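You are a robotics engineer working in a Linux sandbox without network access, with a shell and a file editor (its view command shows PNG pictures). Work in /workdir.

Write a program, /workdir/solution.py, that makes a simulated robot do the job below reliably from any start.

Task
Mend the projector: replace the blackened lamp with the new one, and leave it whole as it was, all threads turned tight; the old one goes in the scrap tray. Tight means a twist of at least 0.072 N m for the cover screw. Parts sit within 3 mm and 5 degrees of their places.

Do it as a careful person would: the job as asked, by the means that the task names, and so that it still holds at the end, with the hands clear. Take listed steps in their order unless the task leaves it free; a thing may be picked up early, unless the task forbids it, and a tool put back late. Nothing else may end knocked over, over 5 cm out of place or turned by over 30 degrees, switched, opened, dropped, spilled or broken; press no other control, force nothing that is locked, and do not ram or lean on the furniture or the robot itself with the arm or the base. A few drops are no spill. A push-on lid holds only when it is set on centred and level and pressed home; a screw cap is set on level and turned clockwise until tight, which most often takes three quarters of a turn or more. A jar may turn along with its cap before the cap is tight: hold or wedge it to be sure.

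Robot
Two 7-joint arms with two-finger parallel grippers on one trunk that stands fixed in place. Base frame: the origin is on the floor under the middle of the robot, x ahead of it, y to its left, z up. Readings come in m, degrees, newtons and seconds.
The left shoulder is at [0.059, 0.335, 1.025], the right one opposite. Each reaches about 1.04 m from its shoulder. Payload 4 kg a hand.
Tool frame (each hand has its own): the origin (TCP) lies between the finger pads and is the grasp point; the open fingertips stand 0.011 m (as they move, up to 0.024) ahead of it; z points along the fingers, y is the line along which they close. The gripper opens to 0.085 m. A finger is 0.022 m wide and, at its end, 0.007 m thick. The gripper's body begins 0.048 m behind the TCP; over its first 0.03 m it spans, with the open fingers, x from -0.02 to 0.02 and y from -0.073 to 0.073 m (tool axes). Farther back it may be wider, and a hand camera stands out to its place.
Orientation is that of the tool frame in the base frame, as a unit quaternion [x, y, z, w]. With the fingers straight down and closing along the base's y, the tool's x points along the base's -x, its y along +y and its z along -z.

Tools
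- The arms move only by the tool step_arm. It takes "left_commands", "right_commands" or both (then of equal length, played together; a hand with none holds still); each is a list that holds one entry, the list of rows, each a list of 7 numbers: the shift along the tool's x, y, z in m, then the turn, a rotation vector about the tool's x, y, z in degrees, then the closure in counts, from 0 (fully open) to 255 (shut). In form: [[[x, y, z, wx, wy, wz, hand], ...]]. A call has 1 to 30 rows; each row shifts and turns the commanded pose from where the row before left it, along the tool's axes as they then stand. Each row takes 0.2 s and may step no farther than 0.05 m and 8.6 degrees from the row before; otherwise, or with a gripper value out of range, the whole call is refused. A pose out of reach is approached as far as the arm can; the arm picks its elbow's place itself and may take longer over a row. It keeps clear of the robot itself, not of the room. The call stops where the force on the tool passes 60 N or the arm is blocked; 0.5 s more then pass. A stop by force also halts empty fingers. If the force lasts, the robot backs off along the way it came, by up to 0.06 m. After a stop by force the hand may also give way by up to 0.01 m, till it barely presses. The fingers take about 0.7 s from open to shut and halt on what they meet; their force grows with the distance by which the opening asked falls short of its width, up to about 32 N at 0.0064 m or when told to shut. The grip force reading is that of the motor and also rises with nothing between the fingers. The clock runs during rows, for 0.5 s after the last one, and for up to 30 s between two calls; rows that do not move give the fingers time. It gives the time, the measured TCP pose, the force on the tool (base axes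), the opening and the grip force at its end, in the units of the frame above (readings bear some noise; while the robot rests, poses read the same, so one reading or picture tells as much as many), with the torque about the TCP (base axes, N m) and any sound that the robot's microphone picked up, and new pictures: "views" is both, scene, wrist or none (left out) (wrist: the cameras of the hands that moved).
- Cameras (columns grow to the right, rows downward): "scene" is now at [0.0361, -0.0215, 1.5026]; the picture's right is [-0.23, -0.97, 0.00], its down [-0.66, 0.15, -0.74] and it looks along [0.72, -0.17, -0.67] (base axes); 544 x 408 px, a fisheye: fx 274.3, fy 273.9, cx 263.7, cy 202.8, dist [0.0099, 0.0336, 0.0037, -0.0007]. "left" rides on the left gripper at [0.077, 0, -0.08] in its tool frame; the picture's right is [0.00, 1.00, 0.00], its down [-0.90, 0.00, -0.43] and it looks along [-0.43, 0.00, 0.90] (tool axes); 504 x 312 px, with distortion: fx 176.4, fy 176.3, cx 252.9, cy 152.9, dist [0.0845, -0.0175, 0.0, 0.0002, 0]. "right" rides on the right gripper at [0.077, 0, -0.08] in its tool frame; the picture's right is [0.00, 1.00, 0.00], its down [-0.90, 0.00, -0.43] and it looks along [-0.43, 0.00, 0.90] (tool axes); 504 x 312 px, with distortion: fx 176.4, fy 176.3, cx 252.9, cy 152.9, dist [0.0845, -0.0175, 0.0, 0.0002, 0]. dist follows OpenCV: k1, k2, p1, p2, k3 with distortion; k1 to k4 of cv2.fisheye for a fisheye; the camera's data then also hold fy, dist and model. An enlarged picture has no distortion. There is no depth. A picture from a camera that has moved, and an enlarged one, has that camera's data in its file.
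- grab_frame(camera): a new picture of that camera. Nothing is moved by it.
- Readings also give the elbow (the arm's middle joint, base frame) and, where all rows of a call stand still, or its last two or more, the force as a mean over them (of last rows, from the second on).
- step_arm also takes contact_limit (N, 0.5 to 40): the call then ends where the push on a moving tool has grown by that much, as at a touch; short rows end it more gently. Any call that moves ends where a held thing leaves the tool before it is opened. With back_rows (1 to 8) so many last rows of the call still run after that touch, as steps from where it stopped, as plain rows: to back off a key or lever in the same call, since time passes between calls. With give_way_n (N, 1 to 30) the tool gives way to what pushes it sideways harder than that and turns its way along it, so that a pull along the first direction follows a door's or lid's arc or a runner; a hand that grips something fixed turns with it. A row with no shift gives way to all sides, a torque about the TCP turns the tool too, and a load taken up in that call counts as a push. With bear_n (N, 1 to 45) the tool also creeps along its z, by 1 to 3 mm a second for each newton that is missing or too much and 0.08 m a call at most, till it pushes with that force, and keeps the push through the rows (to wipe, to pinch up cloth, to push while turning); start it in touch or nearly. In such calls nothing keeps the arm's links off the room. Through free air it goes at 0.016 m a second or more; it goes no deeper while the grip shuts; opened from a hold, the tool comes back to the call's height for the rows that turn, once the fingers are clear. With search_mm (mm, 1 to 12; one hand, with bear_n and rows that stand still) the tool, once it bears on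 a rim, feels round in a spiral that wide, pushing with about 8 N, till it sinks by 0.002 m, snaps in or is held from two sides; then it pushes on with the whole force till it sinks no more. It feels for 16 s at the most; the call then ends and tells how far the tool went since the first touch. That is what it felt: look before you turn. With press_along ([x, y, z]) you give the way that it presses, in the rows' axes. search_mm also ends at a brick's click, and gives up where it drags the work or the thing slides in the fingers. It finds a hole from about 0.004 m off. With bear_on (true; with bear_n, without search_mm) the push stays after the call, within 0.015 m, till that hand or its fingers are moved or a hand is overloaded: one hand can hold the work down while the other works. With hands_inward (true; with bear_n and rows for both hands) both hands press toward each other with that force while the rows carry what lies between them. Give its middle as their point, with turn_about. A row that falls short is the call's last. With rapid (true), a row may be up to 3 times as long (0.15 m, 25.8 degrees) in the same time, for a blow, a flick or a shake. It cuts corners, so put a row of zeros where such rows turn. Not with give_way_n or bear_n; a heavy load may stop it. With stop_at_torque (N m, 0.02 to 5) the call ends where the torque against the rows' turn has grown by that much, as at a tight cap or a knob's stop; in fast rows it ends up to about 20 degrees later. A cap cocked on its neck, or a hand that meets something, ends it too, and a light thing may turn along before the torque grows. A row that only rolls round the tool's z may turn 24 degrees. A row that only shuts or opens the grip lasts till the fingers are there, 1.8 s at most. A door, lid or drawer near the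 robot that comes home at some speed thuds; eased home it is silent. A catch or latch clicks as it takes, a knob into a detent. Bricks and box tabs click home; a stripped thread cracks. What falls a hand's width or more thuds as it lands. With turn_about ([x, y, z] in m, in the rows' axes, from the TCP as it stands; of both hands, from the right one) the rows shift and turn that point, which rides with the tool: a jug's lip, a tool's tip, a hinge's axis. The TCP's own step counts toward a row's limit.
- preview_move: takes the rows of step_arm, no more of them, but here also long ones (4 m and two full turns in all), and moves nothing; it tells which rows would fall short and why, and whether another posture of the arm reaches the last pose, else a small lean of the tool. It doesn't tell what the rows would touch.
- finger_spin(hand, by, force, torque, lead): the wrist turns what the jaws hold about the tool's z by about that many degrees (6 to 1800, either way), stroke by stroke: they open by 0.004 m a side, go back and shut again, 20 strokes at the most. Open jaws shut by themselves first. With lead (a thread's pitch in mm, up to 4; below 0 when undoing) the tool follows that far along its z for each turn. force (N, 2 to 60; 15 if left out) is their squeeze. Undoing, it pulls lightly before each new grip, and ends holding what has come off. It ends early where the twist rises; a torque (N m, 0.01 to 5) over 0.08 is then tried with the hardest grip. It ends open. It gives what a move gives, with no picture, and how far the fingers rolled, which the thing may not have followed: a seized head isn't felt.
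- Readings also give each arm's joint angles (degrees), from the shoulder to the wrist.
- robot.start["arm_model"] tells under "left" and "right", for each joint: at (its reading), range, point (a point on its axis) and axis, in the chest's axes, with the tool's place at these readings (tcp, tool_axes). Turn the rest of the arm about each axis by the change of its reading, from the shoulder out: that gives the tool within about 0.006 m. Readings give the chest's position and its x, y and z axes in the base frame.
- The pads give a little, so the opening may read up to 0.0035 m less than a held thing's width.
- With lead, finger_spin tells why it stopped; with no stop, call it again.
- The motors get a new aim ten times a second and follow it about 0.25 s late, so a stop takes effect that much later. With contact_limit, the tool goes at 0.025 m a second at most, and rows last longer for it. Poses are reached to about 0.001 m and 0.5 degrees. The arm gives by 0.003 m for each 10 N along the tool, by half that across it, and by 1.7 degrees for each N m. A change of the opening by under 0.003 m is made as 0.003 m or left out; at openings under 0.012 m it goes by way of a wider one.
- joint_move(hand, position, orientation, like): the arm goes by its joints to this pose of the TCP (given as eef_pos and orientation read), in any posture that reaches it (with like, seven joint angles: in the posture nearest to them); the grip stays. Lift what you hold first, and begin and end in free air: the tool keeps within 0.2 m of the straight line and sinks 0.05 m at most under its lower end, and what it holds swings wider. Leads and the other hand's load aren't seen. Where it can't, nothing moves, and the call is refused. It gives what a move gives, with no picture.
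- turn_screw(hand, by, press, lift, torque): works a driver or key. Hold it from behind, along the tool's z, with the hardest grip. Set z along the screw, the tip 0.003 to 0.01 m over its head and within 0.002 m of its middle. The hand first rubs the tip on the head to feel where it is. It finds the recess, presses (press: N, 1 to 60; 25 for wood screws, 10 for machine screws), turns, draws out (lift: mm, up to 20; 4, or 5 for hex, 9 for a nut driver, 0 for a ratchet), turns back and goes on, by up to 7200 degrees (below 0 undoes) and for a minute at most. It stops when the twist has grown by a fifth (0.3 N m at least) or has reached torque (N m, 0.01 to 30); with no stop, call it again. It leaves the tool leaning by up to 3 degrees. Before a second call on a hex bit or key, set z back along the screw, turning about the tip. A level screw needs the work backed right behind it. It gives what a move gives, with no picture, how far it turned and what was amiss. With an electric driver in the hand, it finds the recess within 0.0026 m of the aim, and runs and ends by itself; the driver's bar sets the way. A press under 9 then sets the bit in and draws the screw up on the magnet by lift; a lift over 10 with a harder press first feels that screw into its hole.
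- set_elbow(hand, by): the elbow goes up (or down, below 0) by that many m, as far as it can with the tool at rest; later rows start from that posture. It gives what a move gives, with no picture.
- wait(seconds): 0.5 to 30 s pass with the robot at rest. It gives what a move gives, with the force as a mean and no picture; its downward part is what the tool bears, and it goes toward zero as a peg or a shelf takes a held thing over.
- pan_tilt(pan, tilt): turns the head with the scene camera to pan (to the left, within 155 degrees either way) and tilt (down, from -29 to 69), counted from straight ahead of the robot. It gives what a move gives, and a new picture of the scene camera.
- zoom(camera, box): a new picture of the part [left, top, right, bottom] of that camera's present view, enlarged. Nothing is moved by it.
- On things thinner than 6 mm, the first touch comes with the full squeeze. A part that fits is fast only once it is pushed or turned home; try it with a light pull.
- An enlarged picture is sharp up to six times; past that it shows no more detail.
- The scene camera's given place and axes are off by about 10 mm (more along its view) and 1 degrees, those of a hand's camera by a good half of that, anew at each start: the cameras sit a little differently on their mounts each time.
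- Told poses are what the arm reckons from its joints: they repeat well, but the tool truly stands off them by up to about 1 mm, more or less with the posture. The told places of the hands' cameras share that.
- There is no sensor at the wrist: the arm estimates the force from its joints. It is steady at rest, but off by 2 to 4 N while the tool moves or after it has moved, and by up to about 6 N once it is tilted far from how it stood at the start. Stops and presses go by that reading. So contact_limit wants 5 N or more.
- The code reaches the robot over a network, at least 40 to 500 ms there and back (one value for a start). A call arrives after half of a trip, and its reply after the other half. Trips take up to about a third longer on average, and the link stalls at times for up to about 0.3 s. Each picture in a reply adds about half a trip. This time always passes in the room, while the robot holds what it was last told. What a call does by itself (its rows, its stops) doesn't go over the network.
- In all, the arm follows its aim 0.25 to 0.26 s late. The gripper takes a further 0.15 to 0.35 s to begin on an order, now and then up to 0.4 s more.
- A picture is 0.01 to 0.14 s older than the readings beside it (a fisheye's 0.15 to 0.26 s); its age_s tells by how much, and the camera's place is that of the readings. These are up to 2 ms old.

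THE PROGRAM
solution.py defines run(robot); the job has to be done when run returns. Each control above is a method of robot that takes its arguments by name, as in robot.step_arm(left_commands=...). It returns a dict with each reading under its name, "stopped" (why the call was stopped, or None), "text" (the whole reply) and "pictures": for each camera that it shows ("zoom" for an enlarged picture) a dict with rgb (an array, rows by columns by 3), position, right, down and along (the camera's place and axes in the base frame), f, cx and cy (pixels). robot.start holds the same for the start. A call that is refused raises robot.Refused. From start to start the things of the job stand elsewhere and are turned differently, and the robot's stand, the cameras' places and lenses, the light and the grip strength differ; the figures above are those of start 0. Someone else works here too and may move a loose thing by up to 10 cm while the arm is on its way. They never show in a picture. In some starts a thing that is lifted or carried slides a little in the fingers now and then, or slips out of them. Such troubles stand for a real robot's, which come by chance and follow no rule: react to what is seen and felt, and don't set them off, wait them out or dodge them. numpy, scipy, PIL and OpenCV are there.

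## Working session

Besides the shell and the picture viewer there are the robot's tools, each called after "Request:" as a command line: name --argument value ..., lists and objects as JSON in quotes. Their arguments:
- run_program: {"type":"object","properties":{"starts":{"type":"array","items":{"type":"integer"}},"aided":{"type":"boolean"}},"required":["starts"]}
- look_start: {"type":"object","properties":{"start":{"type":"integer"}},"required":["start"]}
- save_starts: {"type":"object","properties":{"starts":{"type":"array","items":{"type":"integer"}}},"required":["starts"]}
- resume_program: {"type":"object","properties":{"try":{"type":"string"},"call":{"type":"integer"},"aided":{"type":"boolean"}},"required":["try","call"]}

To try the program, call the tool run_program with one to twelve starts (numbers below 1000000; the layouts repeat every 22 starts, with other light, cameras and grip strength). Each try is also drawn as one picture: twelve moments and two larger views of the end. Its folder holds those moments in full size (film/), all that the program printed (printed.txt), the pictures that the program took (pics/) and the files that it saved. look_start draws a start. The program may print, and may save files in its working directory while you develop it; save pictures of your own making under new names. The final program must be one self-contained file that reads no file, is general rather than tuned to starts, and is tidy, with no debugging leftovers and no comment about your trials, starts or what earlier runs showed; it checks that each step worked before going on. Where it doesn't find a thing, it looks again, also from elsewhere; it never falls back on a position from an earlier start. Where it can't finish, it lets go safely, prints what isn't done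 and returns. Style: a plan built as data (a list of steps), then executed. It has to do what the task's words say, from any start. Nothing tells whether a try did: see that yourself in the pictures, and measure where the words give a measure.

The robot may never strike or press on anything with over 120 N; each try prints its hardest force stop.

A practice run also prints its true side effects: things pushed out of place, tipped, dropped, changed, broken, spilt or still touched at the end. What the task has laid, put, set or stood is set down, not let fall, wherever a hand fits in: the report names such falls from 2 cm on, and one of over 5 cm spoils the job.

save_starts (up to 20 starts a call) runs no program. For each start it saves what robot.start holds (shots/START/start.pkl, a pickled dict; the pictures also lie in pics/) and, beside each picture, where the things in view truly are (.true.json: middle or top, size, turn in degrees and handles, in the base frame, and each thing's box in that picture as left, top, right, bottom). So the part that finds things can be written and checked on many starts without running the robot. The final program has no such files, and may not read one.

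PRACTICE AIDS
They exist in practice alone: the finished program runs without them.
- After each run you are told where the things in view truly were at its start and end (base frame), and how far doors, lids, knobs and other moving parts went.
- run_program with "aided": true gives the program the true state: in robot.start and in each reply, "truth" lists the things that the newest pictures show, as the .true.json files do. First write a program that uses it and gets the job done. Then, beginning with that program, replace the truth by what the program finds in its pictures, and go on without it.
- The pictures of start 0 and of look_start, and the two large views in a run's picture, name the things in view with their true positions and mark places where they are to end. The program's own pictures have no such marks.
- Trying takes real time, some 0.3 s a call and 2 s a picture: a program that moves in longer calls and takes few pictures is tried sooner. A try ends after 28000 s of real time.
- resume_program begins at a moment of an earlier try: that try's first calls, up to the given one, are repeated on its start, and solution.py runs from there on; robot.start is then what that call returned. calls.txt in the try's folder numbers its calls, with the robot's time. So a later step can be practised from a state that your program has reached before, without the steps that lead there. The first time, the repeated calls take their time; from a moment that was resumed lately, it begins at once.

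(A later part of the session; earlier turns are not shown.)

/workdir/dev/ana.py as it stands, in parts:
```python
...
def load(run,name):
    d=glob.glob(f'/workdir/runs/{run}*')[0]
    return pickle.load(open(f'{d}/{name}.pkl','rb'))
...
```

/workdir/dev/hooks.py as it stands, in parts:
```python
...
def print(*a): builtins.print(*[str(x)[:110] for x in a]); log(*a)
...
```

Request:
run_program --starts '[201,202,203,204,205,206,207,208,209,210,211,212]'

```text
start 201: the program ran to its end; ended at 1831 s after 1058 calls; force stops 0; side effects: none; picture: runs/078_start201/film.png
truly, at the start (base frame, m): projector middle [0.655, 0.04, 0.81], turned -117.0 degrees; lamp middle [0.842, -0.183, 0.776], turned -92.0 degrees; lamp cover middle [0.628, -0.013, 0.843], turned -117.0 degrees; cover screw middle [0.631, 0.026, 0.882], turned -117.0 degrees; scrap tray top [0.715, 0.287, 0.744], turned -92.0 degrees; stubby screwdriver middle [0.729, -0.203, 0.764], turned -92.0 degrees; projector board middle [0.722, -0.263, 0.75], turned -92.0 degrees
truly, at the end (base frame, m): projector middle [0.655, 0.04, 0.81], turned -117.0 degrees; lamp cover middle [0.628, -0.013, 0.843], turned -117.0 degrees; blackened lamp middle [0.715, 0.286, 0.772], turned -93.0 degrees; scrap tray top [0.715, 0.287, 0.744], turned -92.0 degrees; scrap tray middle [0.715, 0.287, 0.752], turned -92.0 degrees; projector board middle [0.725, -0.264, 0.75], turned -92.0 degrees; stubby screwdriver middle [0.731, -0.203, 0.764], turned -93.0 degrees
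The projector is mended.

start 202: the program ran to its end; ended at 1697 s after 993 calls; force stops 0; side effects: none; picture: runs/078_start202/film.png
truly, at the start (base frame, m): projector middle [0.641, 0.046, 0.81], turned -86.0 degrees; lamp middle [0.822, -0.138, 0.776], turned -8.0 degrees; lamp cover middle [0.645, -0.013, 0.843], turned -86.0 degrees; cover screw middle [0.663, -0.048, 0.882], turned -86.0 degrees; cover screw middle [0.628, 0.021, 0.882], turned -86.0 degrees; scrap tray top [0.769, 0.275, 0.744], turned -98.0 degrees; scrap tray middle [0.769, 0.275, 0.752], turned -98.0 degrees
truly, at the end (base frame, m): projector middle [0.64, 0.046, 0.81], turned -86.0 degrees; lamp middle [0.644, -0.014, 0.835], turned 84.0 degrees; lamp cover middle [0.644, -0.013, 0.843], turned -86.0 degrees; cover screw middle [0.662, -0.049, 0.882], turned 157.0 degrees; cover screw middle [0.627, 0.021, 0.882], turned 156.0 degrees; blackened lamp middle [0.77, 0.274, 0.772], turned -53.0 degrees; scrap tray top [0.769, 0.275, 0.744], turned -98.0 degrees; projector board middle [0.725, -0.261, 0.75], turned -84.0 degrees; stubby screwdriver middle [0.718, -0.195, 0.765], turned -89.0 degrees; scrap tray middle [0.769, 0.275, 0.752], turned -98.0 degrees
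The projector is mended.

start 203: the program ran to its end; ended at 1644 s after 1007 calls; force stops 0; side effects: none; picture: runs/078_start203/film.png
truly, at the start (base frame, m): projector middle [0.65, 0.033, 0.81], turned -100.0 degrees; lamp middle [0.803, -0.198, 0.776], turned 113.0 degrees; lamp cover middle [0.639, -0.025, 0.843], turned -100.0 degrees; scrap tray top [0.758, 0.266, 0.744], turned -86.0 degrees; stubby screwdriver middle [0.705, -0.19, 0.764], turned -91.0 degrees; projector board middle [0.699, -0.25, 0.75], turned -91.0 degrees
truly, at the end (base frame, m): projector middle [0.65, 0.033, 0.81], turned -100.0 degrees; lamp middle [0.64, -0.025, 0.835], turned -167.0 degrees; lamp cover middle [0.639, -0.025, 0.843], turned -101.0 degrees; blackened lamp middle [0.759, 0.266, 0.772], turned -57.0 degrees; scrap tray top [0.758, 0.266, 0.744], turned -86.0 degrees; projector board middle [0.7, -0.25, 0.75], turned -91.0 degrees; stubby screwdriver middle [0.708, -0.189, 0.764], turned -92.0 degrees; scrap tray middle [0.758, 0.266, 0.752], turned -86.0 degrees
The projector is mended.

start 204: the program ran to its end; ended at 2057 s after 1187 calls; force stops 0; side effects: none; picture: runs/078_start204/film.png
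truly, at the start (base frame, m): projector middle [0.696, 0.137, 0.81], turned -116.0 degrees; lamp middle [0.73, -0.056, 0.776], turned 50.0 degrees; lamp cover middle [0.67, 0.084, 0.843], turned -116.0 degrees; scrap tray top [0.724, 0.368, 0.744], turned -107.0 degrees; stubby screwdriver middle [0.682, -0.105, 0.764], turned -87.0 degrees; projector board middle [0.68, -0.165, 0.75], turned -87.0 degrees
truly, at the end (base frame, m): projector middle [0.683, 0.126, 0.81], turned -115.0 degrees; lamp cover middle [0.659, 0.072, 0.843], turned -115.0 degrees; cover screw middle [0.657, 0.033, 0.882], turned 30.0 degrees; cover screw middle [0.66, 0.111, 0.882], turned -29.0 degrees; blackened lamp middle [0.724, 0.367, 0.772], turned -107.0 degrees; scrap tray top [0.724, 0.368, 0.744], turned -107.0 degrees; scrap tray middle [0.724, 0.368, 0.752], turned -107.0 degrees; projector board middle [0.684, -0.165, 0.75], turned -87.0 degrees
The projector is mended.

start 205: the program ran to its end; ended at 1804 s after 1027 calls; force stops 0; side effects: none; picture: runs/078_start205/film.png
truly, at the start (base frame, m): projector middle [0.618, 0.043, 0.81], turned -69.0 degrees; lamp middle [0.799, -0.164, 0.776], turned 41.0 degrees; lamp cover middle [0.64, -0.013, 0.843], turned -69.0 degrees; cover screw middle [0.667, -0.041, 0.882], turned -69.0 degrees; cover screw middle [0.613, 0.015, 0.882], turned -69.0 degrees; scrap tray top [0.684, 0.3, 0.744], turned -85.0 degrees; scrap tray middle [0.684, 0.3, 0.752], turned -85.0 degrees; stubby screwdriver middle [0.684, -0.193, 0.764], turned -86.0 degrees; projector board middle [0.683, -0.253, 0.75], turned -86.0 degrees
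truly, at the end (base frame, m): projector middle [0.619, 0.042, 0.81], turned -69.0 degrees; lamp middle [0.64, -0.013, 0.835], turned 137.0 degrees; lamp cover middle [0.64, -0.013, 0.843], turned -69.0 degrees; cover screw middle [0.667, -0.041, 0.882], turned -43.0 degrees; cover screw middle [0.613, 0.015, 0.882], turned 48.0 degrees; blackened lamp middle [0.685, 0.288, 0.772], turned 50.0 degrees; scrap tray top [0.684, 0.3, 0.744], turned -85.0 degrees; scrap tray middle [0.684, 0.3, 0.752], turned -85.0 degrees; projector board middle [0.678, -0.245, 0.75], turned -85.0 degrees; stubby screwdriver middle [0.68, -0.192, 0.765], turned -88.0 degrees
The projector is mended.

start 206: the program ran to its end; ended at 1961 s after 1106 calls; force stops 0; side effects: none; picture: runs/078_start206/film.png
truly, at the start (base frame, m): projector middle [0.574, 0.063, 0.81], turned -78.0 degrees; lamp middle [0.712, -0.168, 0.776], turned 93.0 degrees; lamp cover middle [0.586, 0.005, 0.843], turned -78.0 degrees; cover screw middle [0.608, -0.028, 0.882], turned -78.0 degrees; cover screw middle [0.564, 0.037, 0.882], turned -78.0 degrees; scrap tray top [0.669, 0.295, 0.744], turned -106.0 degrees; stubby screwdriver middle [0.649, -0.182, 0.764], turned -84.0 degrees; projector board middle [0.651, -0.243, 0.75], turned -84.0 degrees; scrap tray middle [0.669, 0.295, 0.752], turned -106.0 degrees
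truly, at the end (base frame, m): projector middle [0.573, 0.063, 0.81], turned -78.0 degrees; lamp middle [0.586, 0.005, 0.835], turned 121.0 degrees; lamp cover middle [0.585, 0.004, 0.843], turned -78.0 degrees; cover screw middle [0.608, -0.028, 0.882], turned 174.0 degrees; cover screw middle [0.564, 0.036, 0.882], turned 163.0 degrees; blackened lamp middle [0.669, 0.295, 0.772], turned -106.0 degrees; scrap tray top [0.669, 0.295, 0.744], turned -106.0 degrees; scrap tray middle [0.669, 0.295, 0.752], turned -106.0 degrees; projector board middle [0.651, -0.243, 0.75], turned -84.0 degrees; stubby screwdriver middle [0.652, -0.18, 0.765], turned -85.0 degrees
The projector is mended.

start 207: the program ran to its end; ended at 3716 s after 2184 calls; force stops 0; side effects: none; picture: runs/078_start207/film.png
truly, at the start (base frame, m): projector middle [0.6, 0.134, 0.81], turned -107.0 degrees; lamp middle [0.809, -0.055, 0.768], turned 116.0 degrees; lamp cover middle [0.583, 0.077, 0.843], turned -107.0 degrees; scrap tray top [0.689, 0.415, 0.744], turned -80.0 degrees
truly, at the end (base frame, m): projector middle [0.58, 0.127, 0.81], turned -107.0 degrees; lamp middle [0.563, 0.071, 0.835], turned -171.0 degrees; lamp cover middle [0.562, 0.07, 0.843], turned -107.0 degrees; blackened lamp middle [0.689, 0.416, 0.772], turned 99.0 degrees; scrap tray top [0.689, 0.415, 0.744], turned -80.0 degrees; scrap tray middle [0.689, 0.415, 0.752], turned -80.0 degrees; projector board middle [0.665, -0.154, 0.75], turned -90.0 degrees
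The projector is mended.

start 208: the program ran to its end; ended at 1939 s after 1150 calls; force stops 0; side effects: none; picture: runs/078_start208/film.png
truly, at the start (base frame, m): projector middle [0.523, 0.428, 0.81], turned -45.0 degrees; lamp middle [0.841, 0.478, 0.752], turned 145.0 degrees; lamp cover middle [0.565, 0.386, 0.843], turned -45.0 degrees; cover screw middle [0.601, 0.371, 0.882], turned -45.0 degrees; cover screw middle [0.529, 0.401, 0.882], turned -45.0 degrees; scrap tray top [0.48, 0.657, 0.744], turned -41.0 degrees; scrap tray middle [0.48, 0.657, 0.752], turned -41.0 degrees
truly, at the end (base frame, m): projector middle [0.525, 0.429, 0.81], turned -46.0 degrees; lamp middle [0.566, 0.386, 0.835], turned -132.0 degrees; lamp cover middle [0.566, 0.386, 0.843], turned -46.0 degrees; cover screw middle [0.531, 0.402, 0.882], turned -27.0 degrees; blackened lamp middle [0.48, 0.658, 0.772], turned 130.0 degrees; scrap tray top [0.48, 0.657, 0.744], turned -41.0 degrees; scrap tray middle [0.48, 0.657, 0.752], turned -41.0 degrees; stubby screwdriver middle [0.761, 0.325, 0.757], turned -39.0 degrees
The projector is mended.

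start 209: the program ran to its end; ended at 3361 s after 2253 calls; force stops 0; side effects: none; picture: runs/078_start209/film.png
truly, at the start (base frame, m): projector middle [0.678, 0.087, 0.81], turned -100.0 degrees; lamp middle [0.764, -0.151, 0.776], turned 42.0 degrees; lamp cover middle [0.668, 0.029, 0.843], turned -100.0 degrees; scrap tray top [0.688, 0.319, 0.744], turned -112.0 degrees; stubby screwdriver middle [0.677, -0.144, 0.764], turned -92.0 degrees
truly, at the end (base frame, m): projector middle [0.619, 0.079, 0.81], turned -101.0 degrees; lamp middle [0.608, 0.022, 0.835], turned 107.0 degrees; lamp cover middle [0.609, 0.021, 0.843], turned -100.0 degrees; blackened lamp middle [0.688, 0.318, 0.772], turned 69.0 degrees; scrap tray top [0.688, 0.319, 0.744], turned -112.0 degrees; scrap tray middle [0.688, 0.319, 0.752], turned -112.0 degrees; projector board middle [0.671, -0.204, 0.75], turned -92.0 degrees; stubby screwdriver middle [0.68, -0.144, 0.764], turned -93.0 degrees
Could not put the second screw back and run it in: the fingertips do not come down at the screw.
Not done: put the second screw back and run it in; tighten the cover screws; put the screwdriver back; slide the projector back to its place.

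start 210: the program ran to its end; ended at 2004 s after 1058 calls; force stops 0; side effects: none; picture: runs/078_start210/film.png
truly, at the start (base frame, m): projector middle [0.611, 0.038, 0.81], turned -105.0 degrees; lamp middle [0.743, -0.15, 0.776], turned 43.0 degrees; lamp cover middle [0.595, -0.019, 0.843], turned -105.0 degrees; cover screw middle [0.6, -0.058, 0.882], turned -105.0 degrees; cover screw middle [0.59, 0.02, 0.882], turned -105.0 degrees; scrap tray top [0.682, 0.273, 0.744], turned -80.0 degrees; stubby screwdriver middle [0.676, -0.213, 0.764], turned -84.0 degrees; scrap tray middle [0.682, 0.273, 0.752], turned -80.0 degrees; projector board middle [0.677, -0.273, 0.75], turned -84.0 degrees
truly, at the end (base frame, m): projector middle [0.61, 0.038, 0.81], turned -106.0 degrees; lamp middle [0.593, -0.019, 0.835], turned -18.0 degrees; lamp cover middle [0.593, -0.019, 0.843], turned -106.0 degrees; cover screw middle [0.598, -0.058, 0.882], turned -13.0 degrees; cover screw middle [0.589, 0.02, 0.882], turned -19.0 degrees; blackened lamp middle [0.681, 0.273, 0.772], turned 100.0 degrees; scrap tray top [0.682, 0.273, 0.744], turned -80.0 degrees; scrap tray middle [0.682, 0.273, 0.752], turned -80.0 degrees; projector board middle [0.678, -0.273, 0.75], turned -84.0 degrees; stubby screwdriver middle [0.679, -0.211, 0.764], turned -86.0 degrees
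The projector is mended.

start 211: the program ran to its end; ended at 2467 s after 1170 calls; force stops 0; side effects: none; picture: runs/078_start211/film.png
truly, at the start (base frame, m): projector middle [0.701, 0.141, 0.81], turned -77.0 degrees; lamp middle [0.594, -0.043, 0.776], turned 70.0 degrees; lamp cover middle [0.714, 0.083, 0.843], turned -77.0 degrees; scrap tray top [0.724, 0.378, 0.744], turned -110.0 degrees; stubby screwdriver middle [0.655, -0.092, 0.764], turned -89.0 degrees; projector board middle [0.651, -0.152, 0.75], turned -89.0 degrees
truly, at the end (base frame, m): projector middle [0.686, 0.137, 0.81], turned -76.0 degrees; lamp middle [0.7, 0.079, 0.835], turned 166.0 degrees; lamp cover middle [0.7, 0.078, 0.843], turned -76.0 degrees; cover screw middle [0.723, 0.047, 0.882], turned -172.0 degrees; cover screw middle [0.677, 0.11, 0.882], turned -177.0 degrees; blackened lamp middle [0.724, 0.378, 0.772], turned -110.0 degrees; scrap tray top [0.724, 0.378, 0.744], turned -110.0 degrees; scrap tray middle [0.724, 0.378, 0.752], turned -110.0 degrees; projector board middle [0.651, -0.152, 0.75], turned -89.0 degrees
The projector is mended.

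start 212: the program ran to its end; ended at 2185 s after 1183 calls; force stops 0; side effects: none; picture: runs/078_start212/film.png
truly, at the start (base frame, m): projector middle [0.637, 0.033, 0.81], turned -89.0 degrees; lamp middle [0.808, -0.184, 0.776], turned -91.0 degrees; lamp cover middle [0.638, -0.027, 0.843], turned -89.0 degrees; scrap tray top [0.748, 0.271, 0.744], turned -94.0 degrees
truly, at the end (base frame, m): projector middle [0.637, 0.032, 0.81], turned -89.0 degrees; lamp cover middle [0.638, -0.027, 0.843], turned -89.0 degrees; blackened lamp middle [0.749, 0.272, 0.772], turned -64.0 degrees; scrap tray top [0.748, 0.271, 0.744], turned -94.0 degrees; projector board middle [0.723, -0.272, 0.75], turned -91.0 degrees; scrap tray middle [0.748, 0.271, 0.752], turned -94.0 degrees; stubby screwdriver middle [0.73, -0.212, 0.764], turned -92.0 degrees
The projector is mended.
```

```bash
cd /workdir && ls runs/078_start209 | head; ls runs/078_start209/pics | wc -l; wc -l runs/078_start209/calls.txt; cp solution.py solution_078.py; python3 mont.py 3 runs/078_start20{1,2,3,4,5,6}/film.png; cat mont.py
```

```text
calls.txt
film
film.png
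pics
printed.txt
solution.py
1486
2253 runs/078_start209/calls.txt
import sys
from PIL import Image, ImageDraw
fs=sys.argv[2:]; n=int(sys.argv[1])
ims=[Image.open(f).convert('RGB') for f in fs]
w=max(i.width for i in ims); h=max(i.height for i in ims)
M=Image.new('RGB',(w*n,h*((len(ims)+n-1)//n)))
for i,im in enumerate(ims):
    M.paste(im,((i%n)*w,(i//n)*h)); ImageDraw.Draw(M).text(((i%n)*w+3,(i//n)*h+3),fs[i].split('/')[-1],fill=(255,255,0))
M.save('/workdir/pics/m.png')
```

View /workdir/runs/078_start209/film.png

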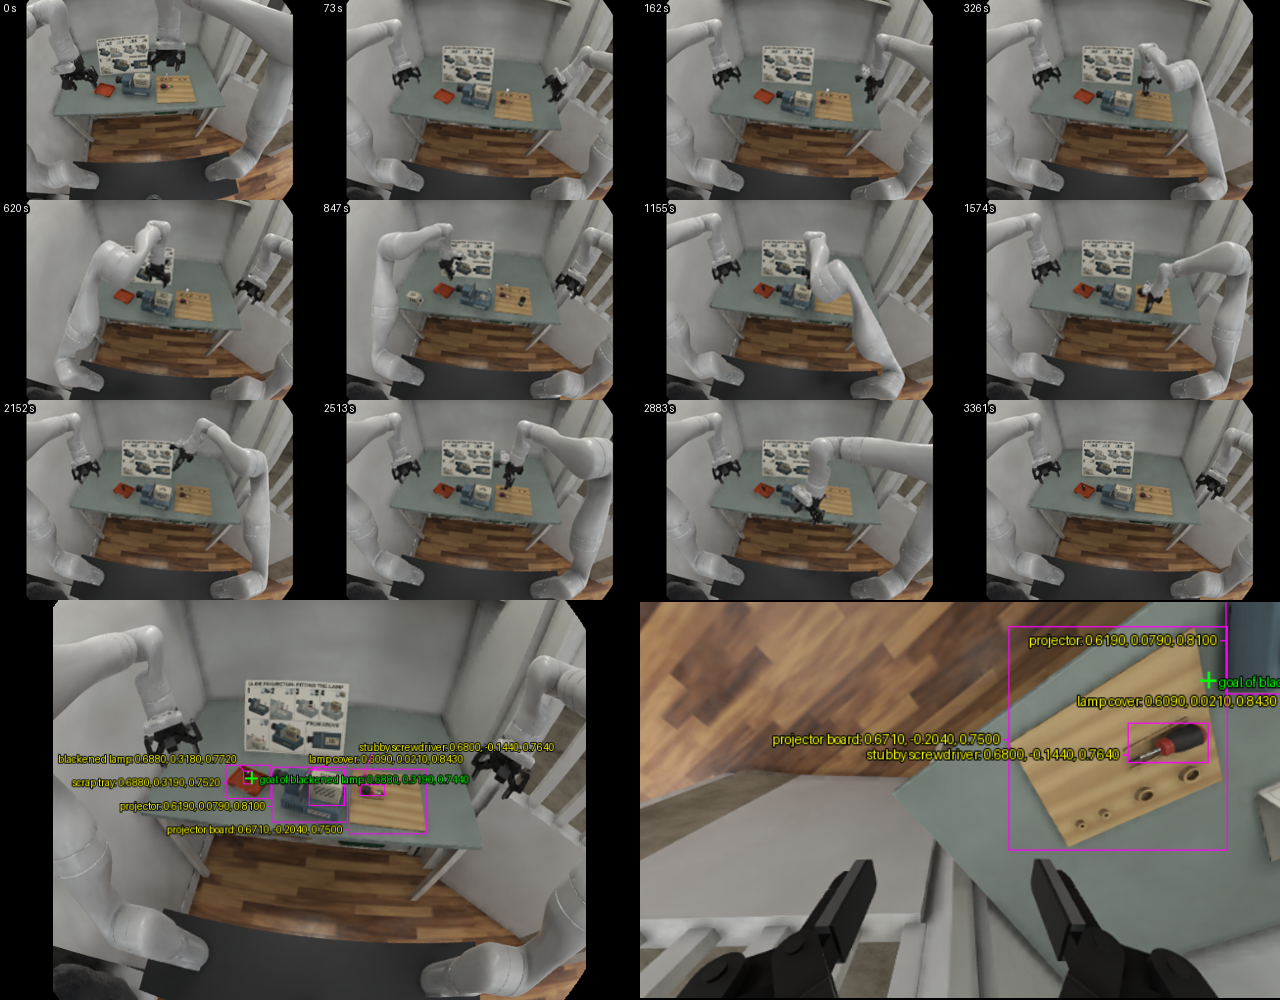

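```bash
cd /workdir && sed -n 1,6p runs/078_start209/calls.txt | cut -c1-260; ls runs/078_start209/pics | sed -n '1,6p;700,706p'; awk '{print $0}' runs/078_start209/calls.txt | grep -n -i -E 'left the|slip|thud|stopp|sound' | cut -c1-220 | head -30
```

```text
1 2.2 s step_arm
2 3.2 s step_arm
3 6.3 s step_arm
4 7.3 s step_arm
5 7.5 s zoom
6 7.6 s zoom
000_left.json
000_left.png
000_right.json
000_right.png
000_scene.json
000_scene.png
1694_zoom.png
1699_zoom.json
1699_zoom.png
1700_zoom.json
1700_zoom.png
1701_zoom.json
1701_zoom.png
```

```bash
cd /workdir && ls runs/078_start209/pics | sed 's/_.*//' | sort -n | uniq | awk 'NR%40==1' | tr '\n' ' '; echo; python3 - <<'E'
import json,glob,re
L=[l.split() for l in open('runs/078_start209/calls.txt')]
T={int(l[0]):float(l[1]) for l in L}
fs=sorted(glob.glob('runs/078_start209/pics/*_zoom.json'),key=lambda f:int(re.findall(r'(\d+)_zoom',f)[0]))
print(json.load(open(fs[0])))
last=None
for f in fs:
    n=int(re.findall(r'(\d+)_zoom',f)[0]); j=json.load(open(f))
    if 1150<T.get(n,0)<1750 and j['position']!=last: print(n,T.get(n),[round(x,3) for x in j['position']],round(j['f']))
    last=j['position']
E
```

```text
000 068 227 602 867 972 1064 1177 1280 1375 1471 1563 1665 1756 1860 1953 2068 2165 2261 
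{'position': [0.4269, 0.3617, 1.1266], 'right': [-0.5851, 0.8109, 0.004], 'down': [0.7329, 0.5268, 0.4305], 'along': [0.3471, 0.2548, -0.9026], 'f': 185.7, 'cx': 252.9, 'cy': 153.3, 'age_s': 0.038}
711 1192.5 [0.62, -0.004, 1.046] 406
712 1197.2 [0.62, -0.004, 1.046] 1063
724 1227.3 [0.619, -0.003, 1.045] 404
725 1230.7 [0.619, -0.003, 1.045] 1063
729 1235.9 [0.683, 0.019, 1.023] 389
784 1304.7 [0.605, -0.024, 1.034] 363
785 1305.9 [0.605, -0.024, 1.034] 1065
787 1308.0 [0.605, -0.024, 1.034] 1065
792 1314.8 [0.683, 0.021, 1.023] 387
820 1347.8 [0.604, -0.021, 1.035] 370
821 1349.0 [0.604, -0.021, 1.035] 1065
827 1358.2 [0.763, -0.309, 0.918] 568
828 1359.5 [0.763, -0.309, 0.918] 1063
848 1389.8 [0.602, 0.075, 1.045] 420
849 1391.6 [0.602, 0.075, 1.045] 1063
859 1404.4 [0.594, 0.05, 1.035] 389
860 1405.8 [0.594, 0.05, 1.035] 1065
863 1406.4 [0.561, -0.001, 1.109] 310
864 1406.5 [0.562, -0.001, 1.109] 310
865 1406.7 [0.562, -0.001, 1.109] 311
866 1412.9 [0.562, -0.001, 1.109] 311
870 1419.9 [0.744, -0.122, 0.916] 1066
871 1420.2 [0.744, -0.122, 0.916] 1066
876 1428.4 [0.74, -0.187, 0.915] 1065
877 1428.7 [0.74, -0.187, 0.915] 1066
885 1440.8 [0.627, 0.275, 0.891] 1065
886 1440.9 [0.627, 0.275, 0.891] 1065
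893 1454.7 [0.742, -0.307, 0.914] 1065
894 1454.8 [0.742, -0.307, 0.914] 1066
898 1460.4 [0.583, 0.014, 1.039] 1066
899 1460.5 [0.583, 0.014, 1.038] 1067
903 1466.7 [0.743, -0.26, 0.916] 1066
904 1466.8 [0.743, -0.26, 0.916] 1067
910 1473.5 [0.621, 0.091, 1.032] 1065
911 1475.0 [0.621, 0.09, 1.032] 1065
914 1479.0 [0.619, 0.121, 1.108] 310
915 1479.2 [0.619, 0.121, 1.108] 310
916 1479.4 [0.619, 0.121, 1.108] 311
918 1479.8 [0.619, 0.121, 1.108] 186
923 1489.0 [0.555, -0.073, 0.895] 1066
924 1491.3 [0.555, -0.073, 0.895] 1065
930 1499.7 [0.569, 0.102, 0.957] 1066
931 1500.9 [0.569, 0.102, 0.957] 1067
935 1502.8 [0.745, -0.108, 0.915] 1065
936 1503.2 [0.745, -0.108, 0.915] 1065
940 1509.0 [0.741, -0.178, 0.915] 1066
941 1509.4 [0.742, -0.178, 0.915] 1064
948 1520.8 [0.685, 0.146, 0.954] 1065
949 1522.8 [0.684, 0.146, 0.954] 1064
953 1527.7 [0.602, 0.075, 1.034] 1065
954 1529.8 [0.602, 0.075, 1.034] 1067
958 1534.8 [0.489, 0.049, 0.891] 1065
959 1536.9 [0.489, 0.049, 0.892] 1063
963 1541.7 [0.64, 0.07, 1.035] 1065
964 1541.9 [0.64, 0.07, 1.035] 1065
968 1548.8 [0.571, 0.267, 0.964] 310
969 1550.8 [0.571, 0.267, 0.964] 310
970 1550.9 [0.571, 0.267, 0.965] 311
971 1551.4 [0.571, 0.267, 0.965] 311
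976 1558.0 [0.492, 0.182, 0.891] 1065
977 1560.3 [0.492, 0.182, 0.891] 1068
981 1564.4 [0.463, 0.155, 0.89] 1065
982 1566.0 [0.463, 0.155, 0.891] 1068
987 1572.2 [0.629, 0.201, 1.012] 1065
988 1572.3 [0.629, 0.201, 1.013] 1065
990 1574.1 [0.641, 0.199, 1.011] 1065
991 1574.2 [0.641, 0.199, 1.011] 1067
995 1580.4 [0.584, 0.171, 0.891] 1065
996 1580.5 [0.584, 0.17, 0.891] 1066
1000 1586.9 [0.494, 0.201, 0.891] 1065
1001 1587.0 [0.495, 0.201, 0.891] 1067
1005 1593.4 [0.736, 0.394, 0.892] 1065
1006 1593.5 [0.736, 0.394, 0.892] 1068
1010 1594.3 [0.733, 0.271, 0.891] 1065
1011 1598.9 [0.733, 0.271, 0.891] 1064
1017 1608.5 [0.615, -0.16, 0.973] 310
1018 1611.3 [0.615, -0.16, 0.973] 310
1019 1613.3 [0.615, -0.16, 0.973] 311
1020 1613.5 [0.615, -0.16, 0.974] 311
1025 1620.6 [0.491, -0.177, 0.895] 1065
1026 1621.0 [0.491, -0.177, 0.895] 1068
1030 1626.8 [0.492, -0.076, 0.895] 1065
1031 1627.1 [0.492, -0.076, 0.895] 1065
1035 1633.2 [0.591, -0.083, 0.903] 1065
1036 1633.6 [0.591, -0.083, 0.904] 1066
1038 1637.5 [0.619, -0.083, 0.903] 1065
1039 1639.5 [0.619, -0.083, 0.903] 1065
1043 1643.7 [0.575, -0.08, 0.902] 1065
1044 1645.7 [0.574, -0.08, 0.902] 1067
1047 1648.6 [0.565, -0.079, 0.903] 1065
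1048 1650.0 [0.565, -0.079, 0.903] 1066
1052 1655.4 [0.488, -0.143, 0.895] 1065
1053 1659.4 [0.488, -0.143, 0.895] 1066
1057 1668.1 [0.422, -0.083, 0.894] 1066
1058 1669.5 [0.422, -0.083, 0.894] 1068
1062 1674.3 [0.447, -0.012, 0.965] 310
1063 1675.8 [0.447, -0.012, 0.965] 310
1064 1677.8 [0.447, -0.011, 0.965] 311
1065 1679.4 [0.447, -0.012, 0.965] 311
1070 1684.8 [0.477, -0.134, 0.895] 1066
1071 1690.6 [0.477, -0.134, 0.895] 1067
1076 1700.0 [0.487, 0.164, 0.891] 1065
1077 1701.3 [0.487, 0.164, 0.892] 1067
1081 1704.6 [0.402, -0.015, 0.892] 1065
1082 1704.8 [0.402, -0.015, 0.892] 1065
1086 1705.5 [0.373, -0.052, 0.891] 1066
1087 1711.1 [0.373, -0.052, 0.891] 1066
1091 1715.8 [0.374, 0.049, 0.891] 1065
1092 1717.2 [0.374, 0.049, 0.891] 1066
1096 1721.7 [0.398, -0.027, 0.891] 1065
1097 1724.1 [0.398, -0.027, 0.892] 1064
1101 1731.1 [0.319, 0.046, 0.891] 1065
1102 1731.5 [0.319, 0.046, 0.891] 1066
1106 1740.3 [0.316, -0.052, 0.891] 1066
1107 1742.1 [0.316, -0.052, 0.891] 1065
1113 1749.4 [0.36, 0.098, 0.875] 1062
```

```bash
cd /workdir && P=runs/078_start209/pics; sed -n 826,866p runs/078_start209/calls.txt | tr '\n' ';'; python3 mont.py 3 $P/{827,828,848,849,859,860,863,864,865,866,867}_zoom.png 2>&1 | tail -1
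```

```text
826 1356.0 s step_arm;827 1358.2 s step_arm;828 1359.5 s set_elbow;829 1361.5 s step_arm;830 1363.3 s step_arm;831 1365.3 s step_arm;832 1365.5 s zoom;833 1365.8 s zoom;834 1368.2 s step_arm;835 1370.2 s step_arm;836 1372.0 s step_arm;837 1374.0 s step_arm;838 1375.9 s step_arm;839 1377.7 s step_arm;840 1377.8 s zoom;841 1378.2 s zoom;842 1380.5 s step_arm;843 1383.8 s step_arm;844 1385.0 s step_arm;845 1385.1 s zoom;846 1385.5 s zoom;847 1387.0 s step_arm;848 1389.8 s step_arm;849 1391.6 s step_arm;850 1391.8 s zoom;851 1392.1 s zoom;852 1394.2 s step_arm;853 1396.3 s step_arm;854 1398.1 s step_arm;855 1401.1 s step_arm;856 1402.3 s step_arm;857 1402.5 s zoom;858 1402.9 s zoom;859 1404.4 s step_arm;860 1405.8 s step_arm;861 1406.0 s zoom;862 1406.2 s zoom;863 1406.4 s zoom;864 1406.5 s zoom;865 1406.7 s zoom;866 1412.9 s step_arm;
```

View /workdir/pics/m.png

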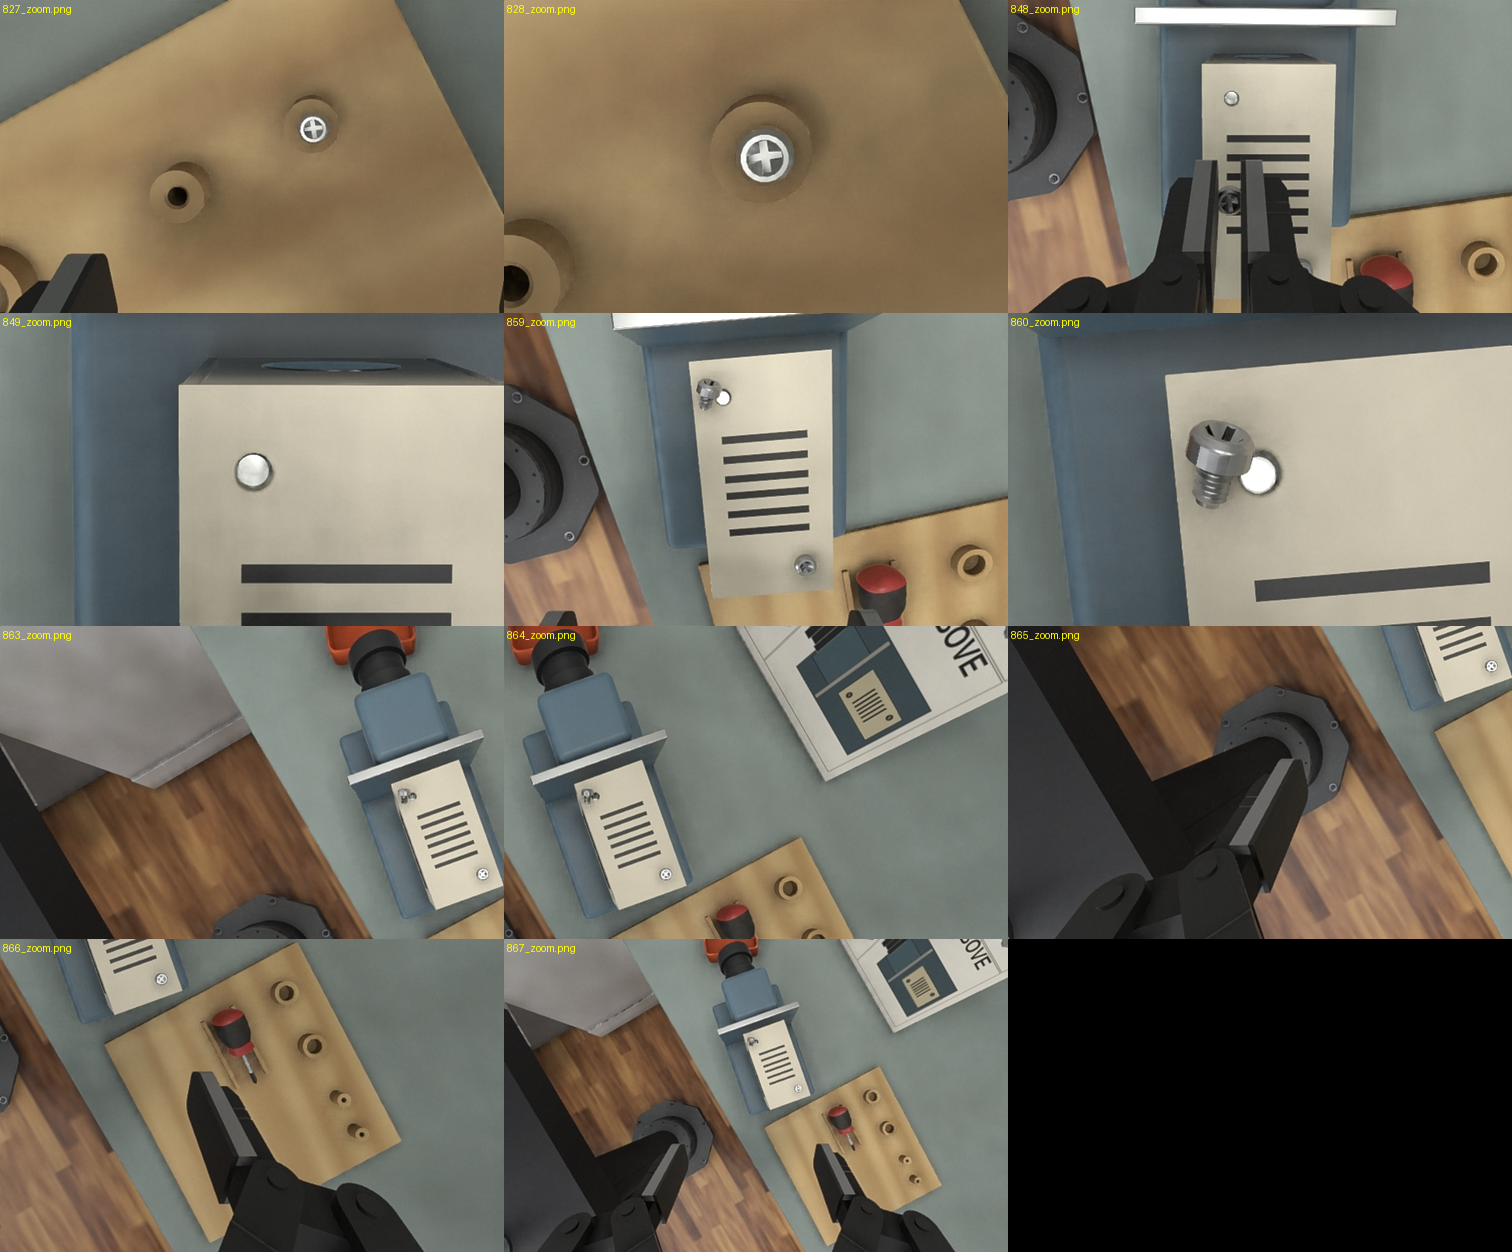

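```bash
cd /workdir && python3 - <<'E'
import json,glob,re,numpy as np
L=[l.split() for l in open('runs/078_start209/calls.txt')]
T={int(l[0]):float(l[1]) for l in L}
fs=sorted(glob.glob('runs/078_start209/pics/*_zoom.json'),key=lambda f:int(re.findall(r'(\d+)_zoom',f)[0]))
p=np.array([.597,.058,.886]); out=[]
for f in fs:
    n=int(re.findall(r'(\d+)_zoom',f)[0]); j=json.load(open(f))
    d=p-j['position']; z=d@j['along']
    u=j['cx']+j['f']*(d@j['right'])/z; v=j['cy']+j['f']*(d@j['down'])/z
    if n>860 and z>0 and 0<u<504 and 0<v<312 and j['f']>500: out.append(n)
print(out)
E
```

```text
[953, 954, 1136, 1234, 1235, 1425, 1426, 1552, 1563, 1564, 1615, 1772, 1773, 2057, 2138, 2139, 2205, 2248, 2249]
```

```bash
cd /workdir && P=runs/078_start209/pics; python3 mont.py 3 $P/{848,953,954,1234,1235,1425,1563,1772,2138,2248,2249,911}_zoom.png 2>&1 | tail -1
```

```text
(no output)
```

View /workdir/pics/m.png

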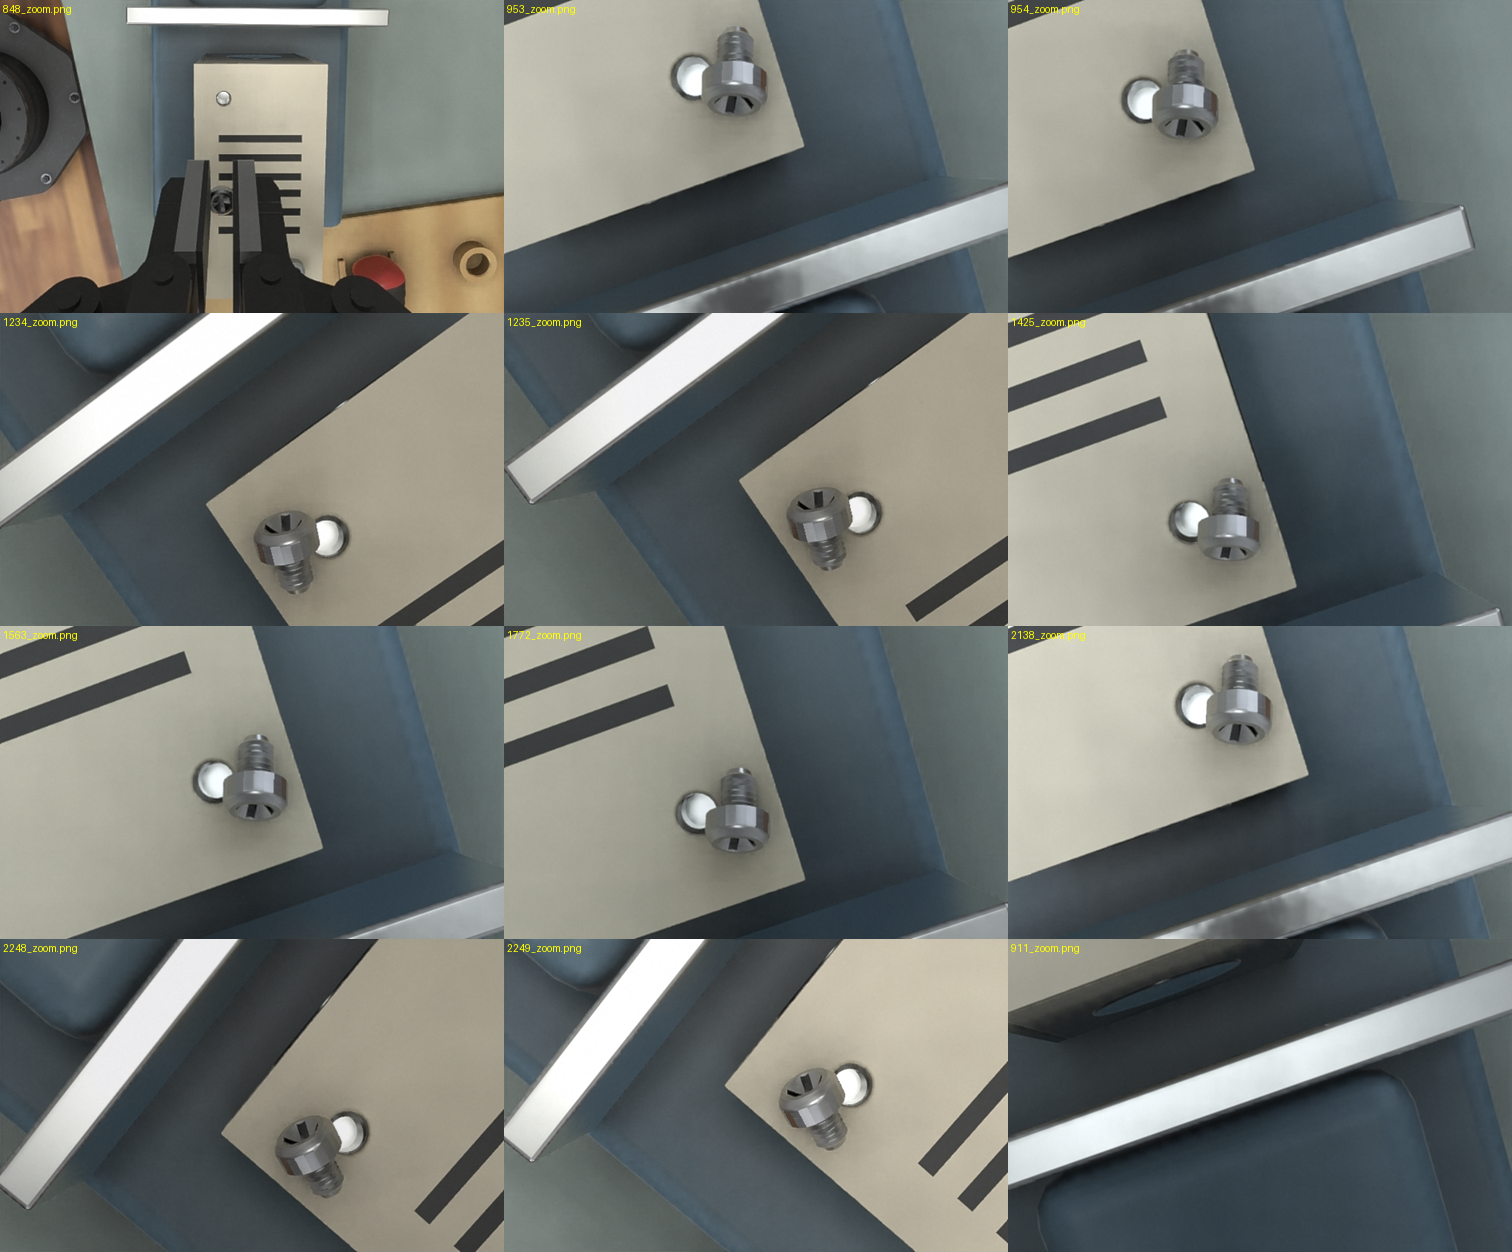

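```bash
cd /workdir && cat > /tmp/held.py <<'E'
import json,glob,re,numpy as np,sys
from PIL import Image
# pictures taken with nearly shut fingers over the projector: consecutive pair (wide, mouth)
for d in sys.argv[1:]:
    fs=sorted(glob.glob(d+'/pics/*_zoom.json'),key=lambda f:int(re.findall(r'(\d+)_zoom',f)[0]))
    for f in fs:
        j=json.load(open(f))
        if 380<j['f']<470 and 1.035<j['position'][2]<1.055:
            im=np.asarray(Image.open(f[:-4]+'png').convert('L')).astype(float)
            if im[270:310,150:360].mean()<90: print(f[:-4]+'png')
E
python3 /tmp/held.py runs/078_start20{9,1,2,3,4,7} | tr '\n' ' '
```

```text
runs/078_start209/pics/317_zoom.png runs/078_start209/pics/848_zoom.png runs/078_start201/pics/297_zoom.png runs/078_start201/pics/552_zoom.png runs/078_start201/pics/853_zoom.png runs/078_start202/pics/296_zoom.png runs/078_start202/pics/391_zoom.png runs/078_start202/pics/554_zoom.png runs/078_start202/pics/804_zoom.png runs/078_start203/pics/803_zoom.png runs/078_start204/pics/590_zoom.png runs/078_start204/pics/712_zoom.png runs/078_start204/pics/951_zoom.png runs/078_start207/pics/600_zoom.png runs/078_start207/pics/602_zoom.png runs/078_start207/pics/1930_zoom.png runs/078_start207/pics/1969_zoom.png runs/078_start207/pics/1995_zoom.png 
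```

View /workdir/runs/078_start207/film.png

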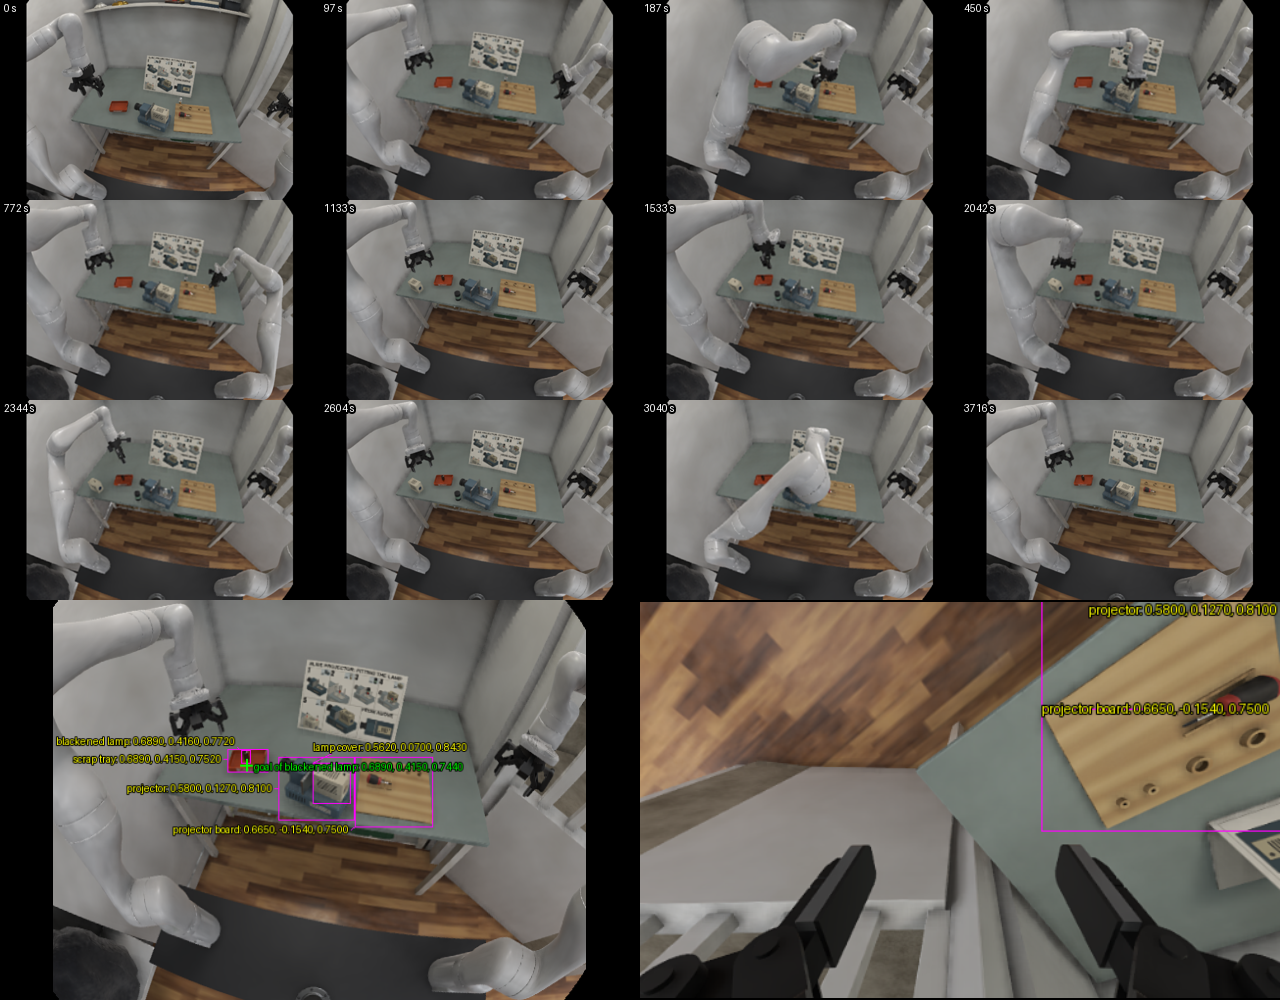

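```bash
cd /workdir && python3 - <<'E'
import json,glob,re,numpy as np
L=[l.split() for l in open('runs/078_start207/calls.txt')]
T={int(l[0]):float(l[1]) for l in L}
fs=sorted(glob.glob('runs/078_start207/pics/*_zoom.json'),key=lambda f:int(re.findall(r'(\d+)_zoom',f)[0]))
last=None
for f in fs:
    n=int(re.findall(r'(\d+)_zoom',f)[0]); j=json.load(open(f))
    if (880<T.get(n,0)<1330 or 2560<T.get(n,0)<2750) and np.round(j['position'],2).tolist()!=last:
        p=np.array(j['position']); a=np.array(j['along']); 
        ray=a+np.array(j['right'])*(252-j['cx'])/j['f']+np.array(j['down'])*(156-j['cy'])/j['f']
        print(n,T.get(n),p.round(3),round(j['f']),(p+ray*(0.775-p[2])/ray[2]).round(2)[:2])
    last=np.round(j['position'],2).tolist()
E
```

```text
464 887.5 [0.026 0.016 1.486] 395 [0.96 0.26]
472 900.9 [0.587 0.143 1.034] 386 [0.56 0.04]
483 919.1 [0.586 0.144 1.036] 224 [ 0.54 -0.03]
487 929.4 [0.596 0.676 0.979] 228 [0.56 0.54]
500 953.4 [0.596 0.678 0.972] 352 [0.57 0.6 ]
508 967.2 [0.026 0.017 1.486] 396 [0.96 0.26]
514 975.7 [0.586 0.145 1.038] 393 [0.56 0.04]
522 994.0 [0.585 0.145 1.039] 380 [ 0.54 -0.03]
526 1000.5 [0.59  0.407 0.978] 387 [0.55 0.28]
539 1027.3 [0.59  0.409 0.972] 584 [0.57 0.34]
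545 1036.6 [ 5.37e-01 -1.00e-03  1.02e+00] 359 [0.57 0.1 ]
560 1062.6 [0.684 0.453 0.965] 316 [0.69 0.42]
562 1067.0 [0.675 0.491 0.958] 433 [0.71 0.35]
584 1104.4 [ 0.848 -0.045  0.975] 685 [ 0.81 -0.06]
596 1124.7 [ 0.848 -0.045  0.973] 418 [ 0.78 -0.06]
600 1133.0 [0.561 0.077 1.051] 381 [0.56 0.07]
602 1133.9 [0.564 0.111 1.041] 415 [0.56 0.02]
624 1166.3 [0.642 0.33  0.969] 578 [0.57 0.33]
639 1192.0 [0.64  0.35  0.969] 573 [0.57 0.33]
644 1198.8 [0.503 0.218 1.002] 548 [0.57 0.33]
652 1210.5 [0.026 0.017 1.486] 698 [0.76 0.19]
659 1225.1 [0.501 0.378 1.008] 545 [0.54 0.25]
662 1230.0 [0.516 0.383 0.994] 548 [0.55 0.26]
667 1237.4 [ 0.463 -0.16   0.994] 548 [ 0.43 -0.28]
672 1249.4 [0.434 0.183 1.114] 310 [0.62 0.03]
680 1264.2 [0.505 0.379 1.008] 551 [0.54 0.25]
688 1278.8 [ 0.669 -0.199  0.998] 551 [ 0.67 -0.07]
694 1288.1 [ 0.671 -0.26   0.998] 548 [ 0.74 -0.15]
701 1295.9 [0.618 0.074 1.194] 310 [0.83 0.22]
711 1313.1 [ 0.666 -0.186  1.012] 548 [ 0.67 -0.05]
718 1318.5 [0.671 0.309 0.995] 548 [0.64 0.19]
1545 2577.4 [0.667 0.258 0.995] 551 [0.64 0.14]
1548 2581.3 [0.667 0.254 0.994] 548 [0.64 0.13]
1553 2586.9 [0.666 0.062 0.994] 548 [ 0.67 -0.06]
1560 2596.4 [0.026 0.017 1.486] 396 [0.96 0.26]
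1563 2602.5 [ 0.669 -0.081  0.958] 550 [ 0.67 -0.08]
1569 2610.8 [ 0.636 -0.21   0.992] 551 [ 0.67 -0.09]
1575 2617.4 [0.026 0.017 1.486] 698 [0.76 0.19]
1582 2629.8 [0.502 0.377 1.009] 548 [0.54 0.25]
1585 2634.8 [0.515 0.385 0.994] 551 [0.55 0.26]
1590 2640.9 [ 0.462 -0.16   0.994] 548 [ 0.43 -0.28]
1595 2647.9 [0.435 0.182 1.115] 310 [0.62 0.03]
1603 2660.3 [0.504 0.378 1.007] 545 [0.54 0.25]
1611 2674.2 [ 0.669 -0.198  0.997] 548 [ 0.67 -0.07]
1618 2685.1 [ 0.668 -0.12   0.961] 548 [ 0.67 -0.09]
1622 2690.0 [ 0.67  -0.217  0.992] 551 [ 0.67 -0.09]
1628 2704.7 [0.026 0.017 1.486] 698 [0.76 0.19]
1635 2715.4 [0.502 0.378 1.008] 551 [0.54 0.25]
1638 2721.9 [0.515 0.384 0.994] 548 [0.55 0.26]
1643 2730.2 [ 0.463 -0.161  0.994] 548 [ 0.43 -0.28]
1648 2734.5 [0.434 0.183 1.114] 310 [0.62 0.03]
1656 2749.4 [0.504 0.379 1.007] 548 [0.54 0.25]
```

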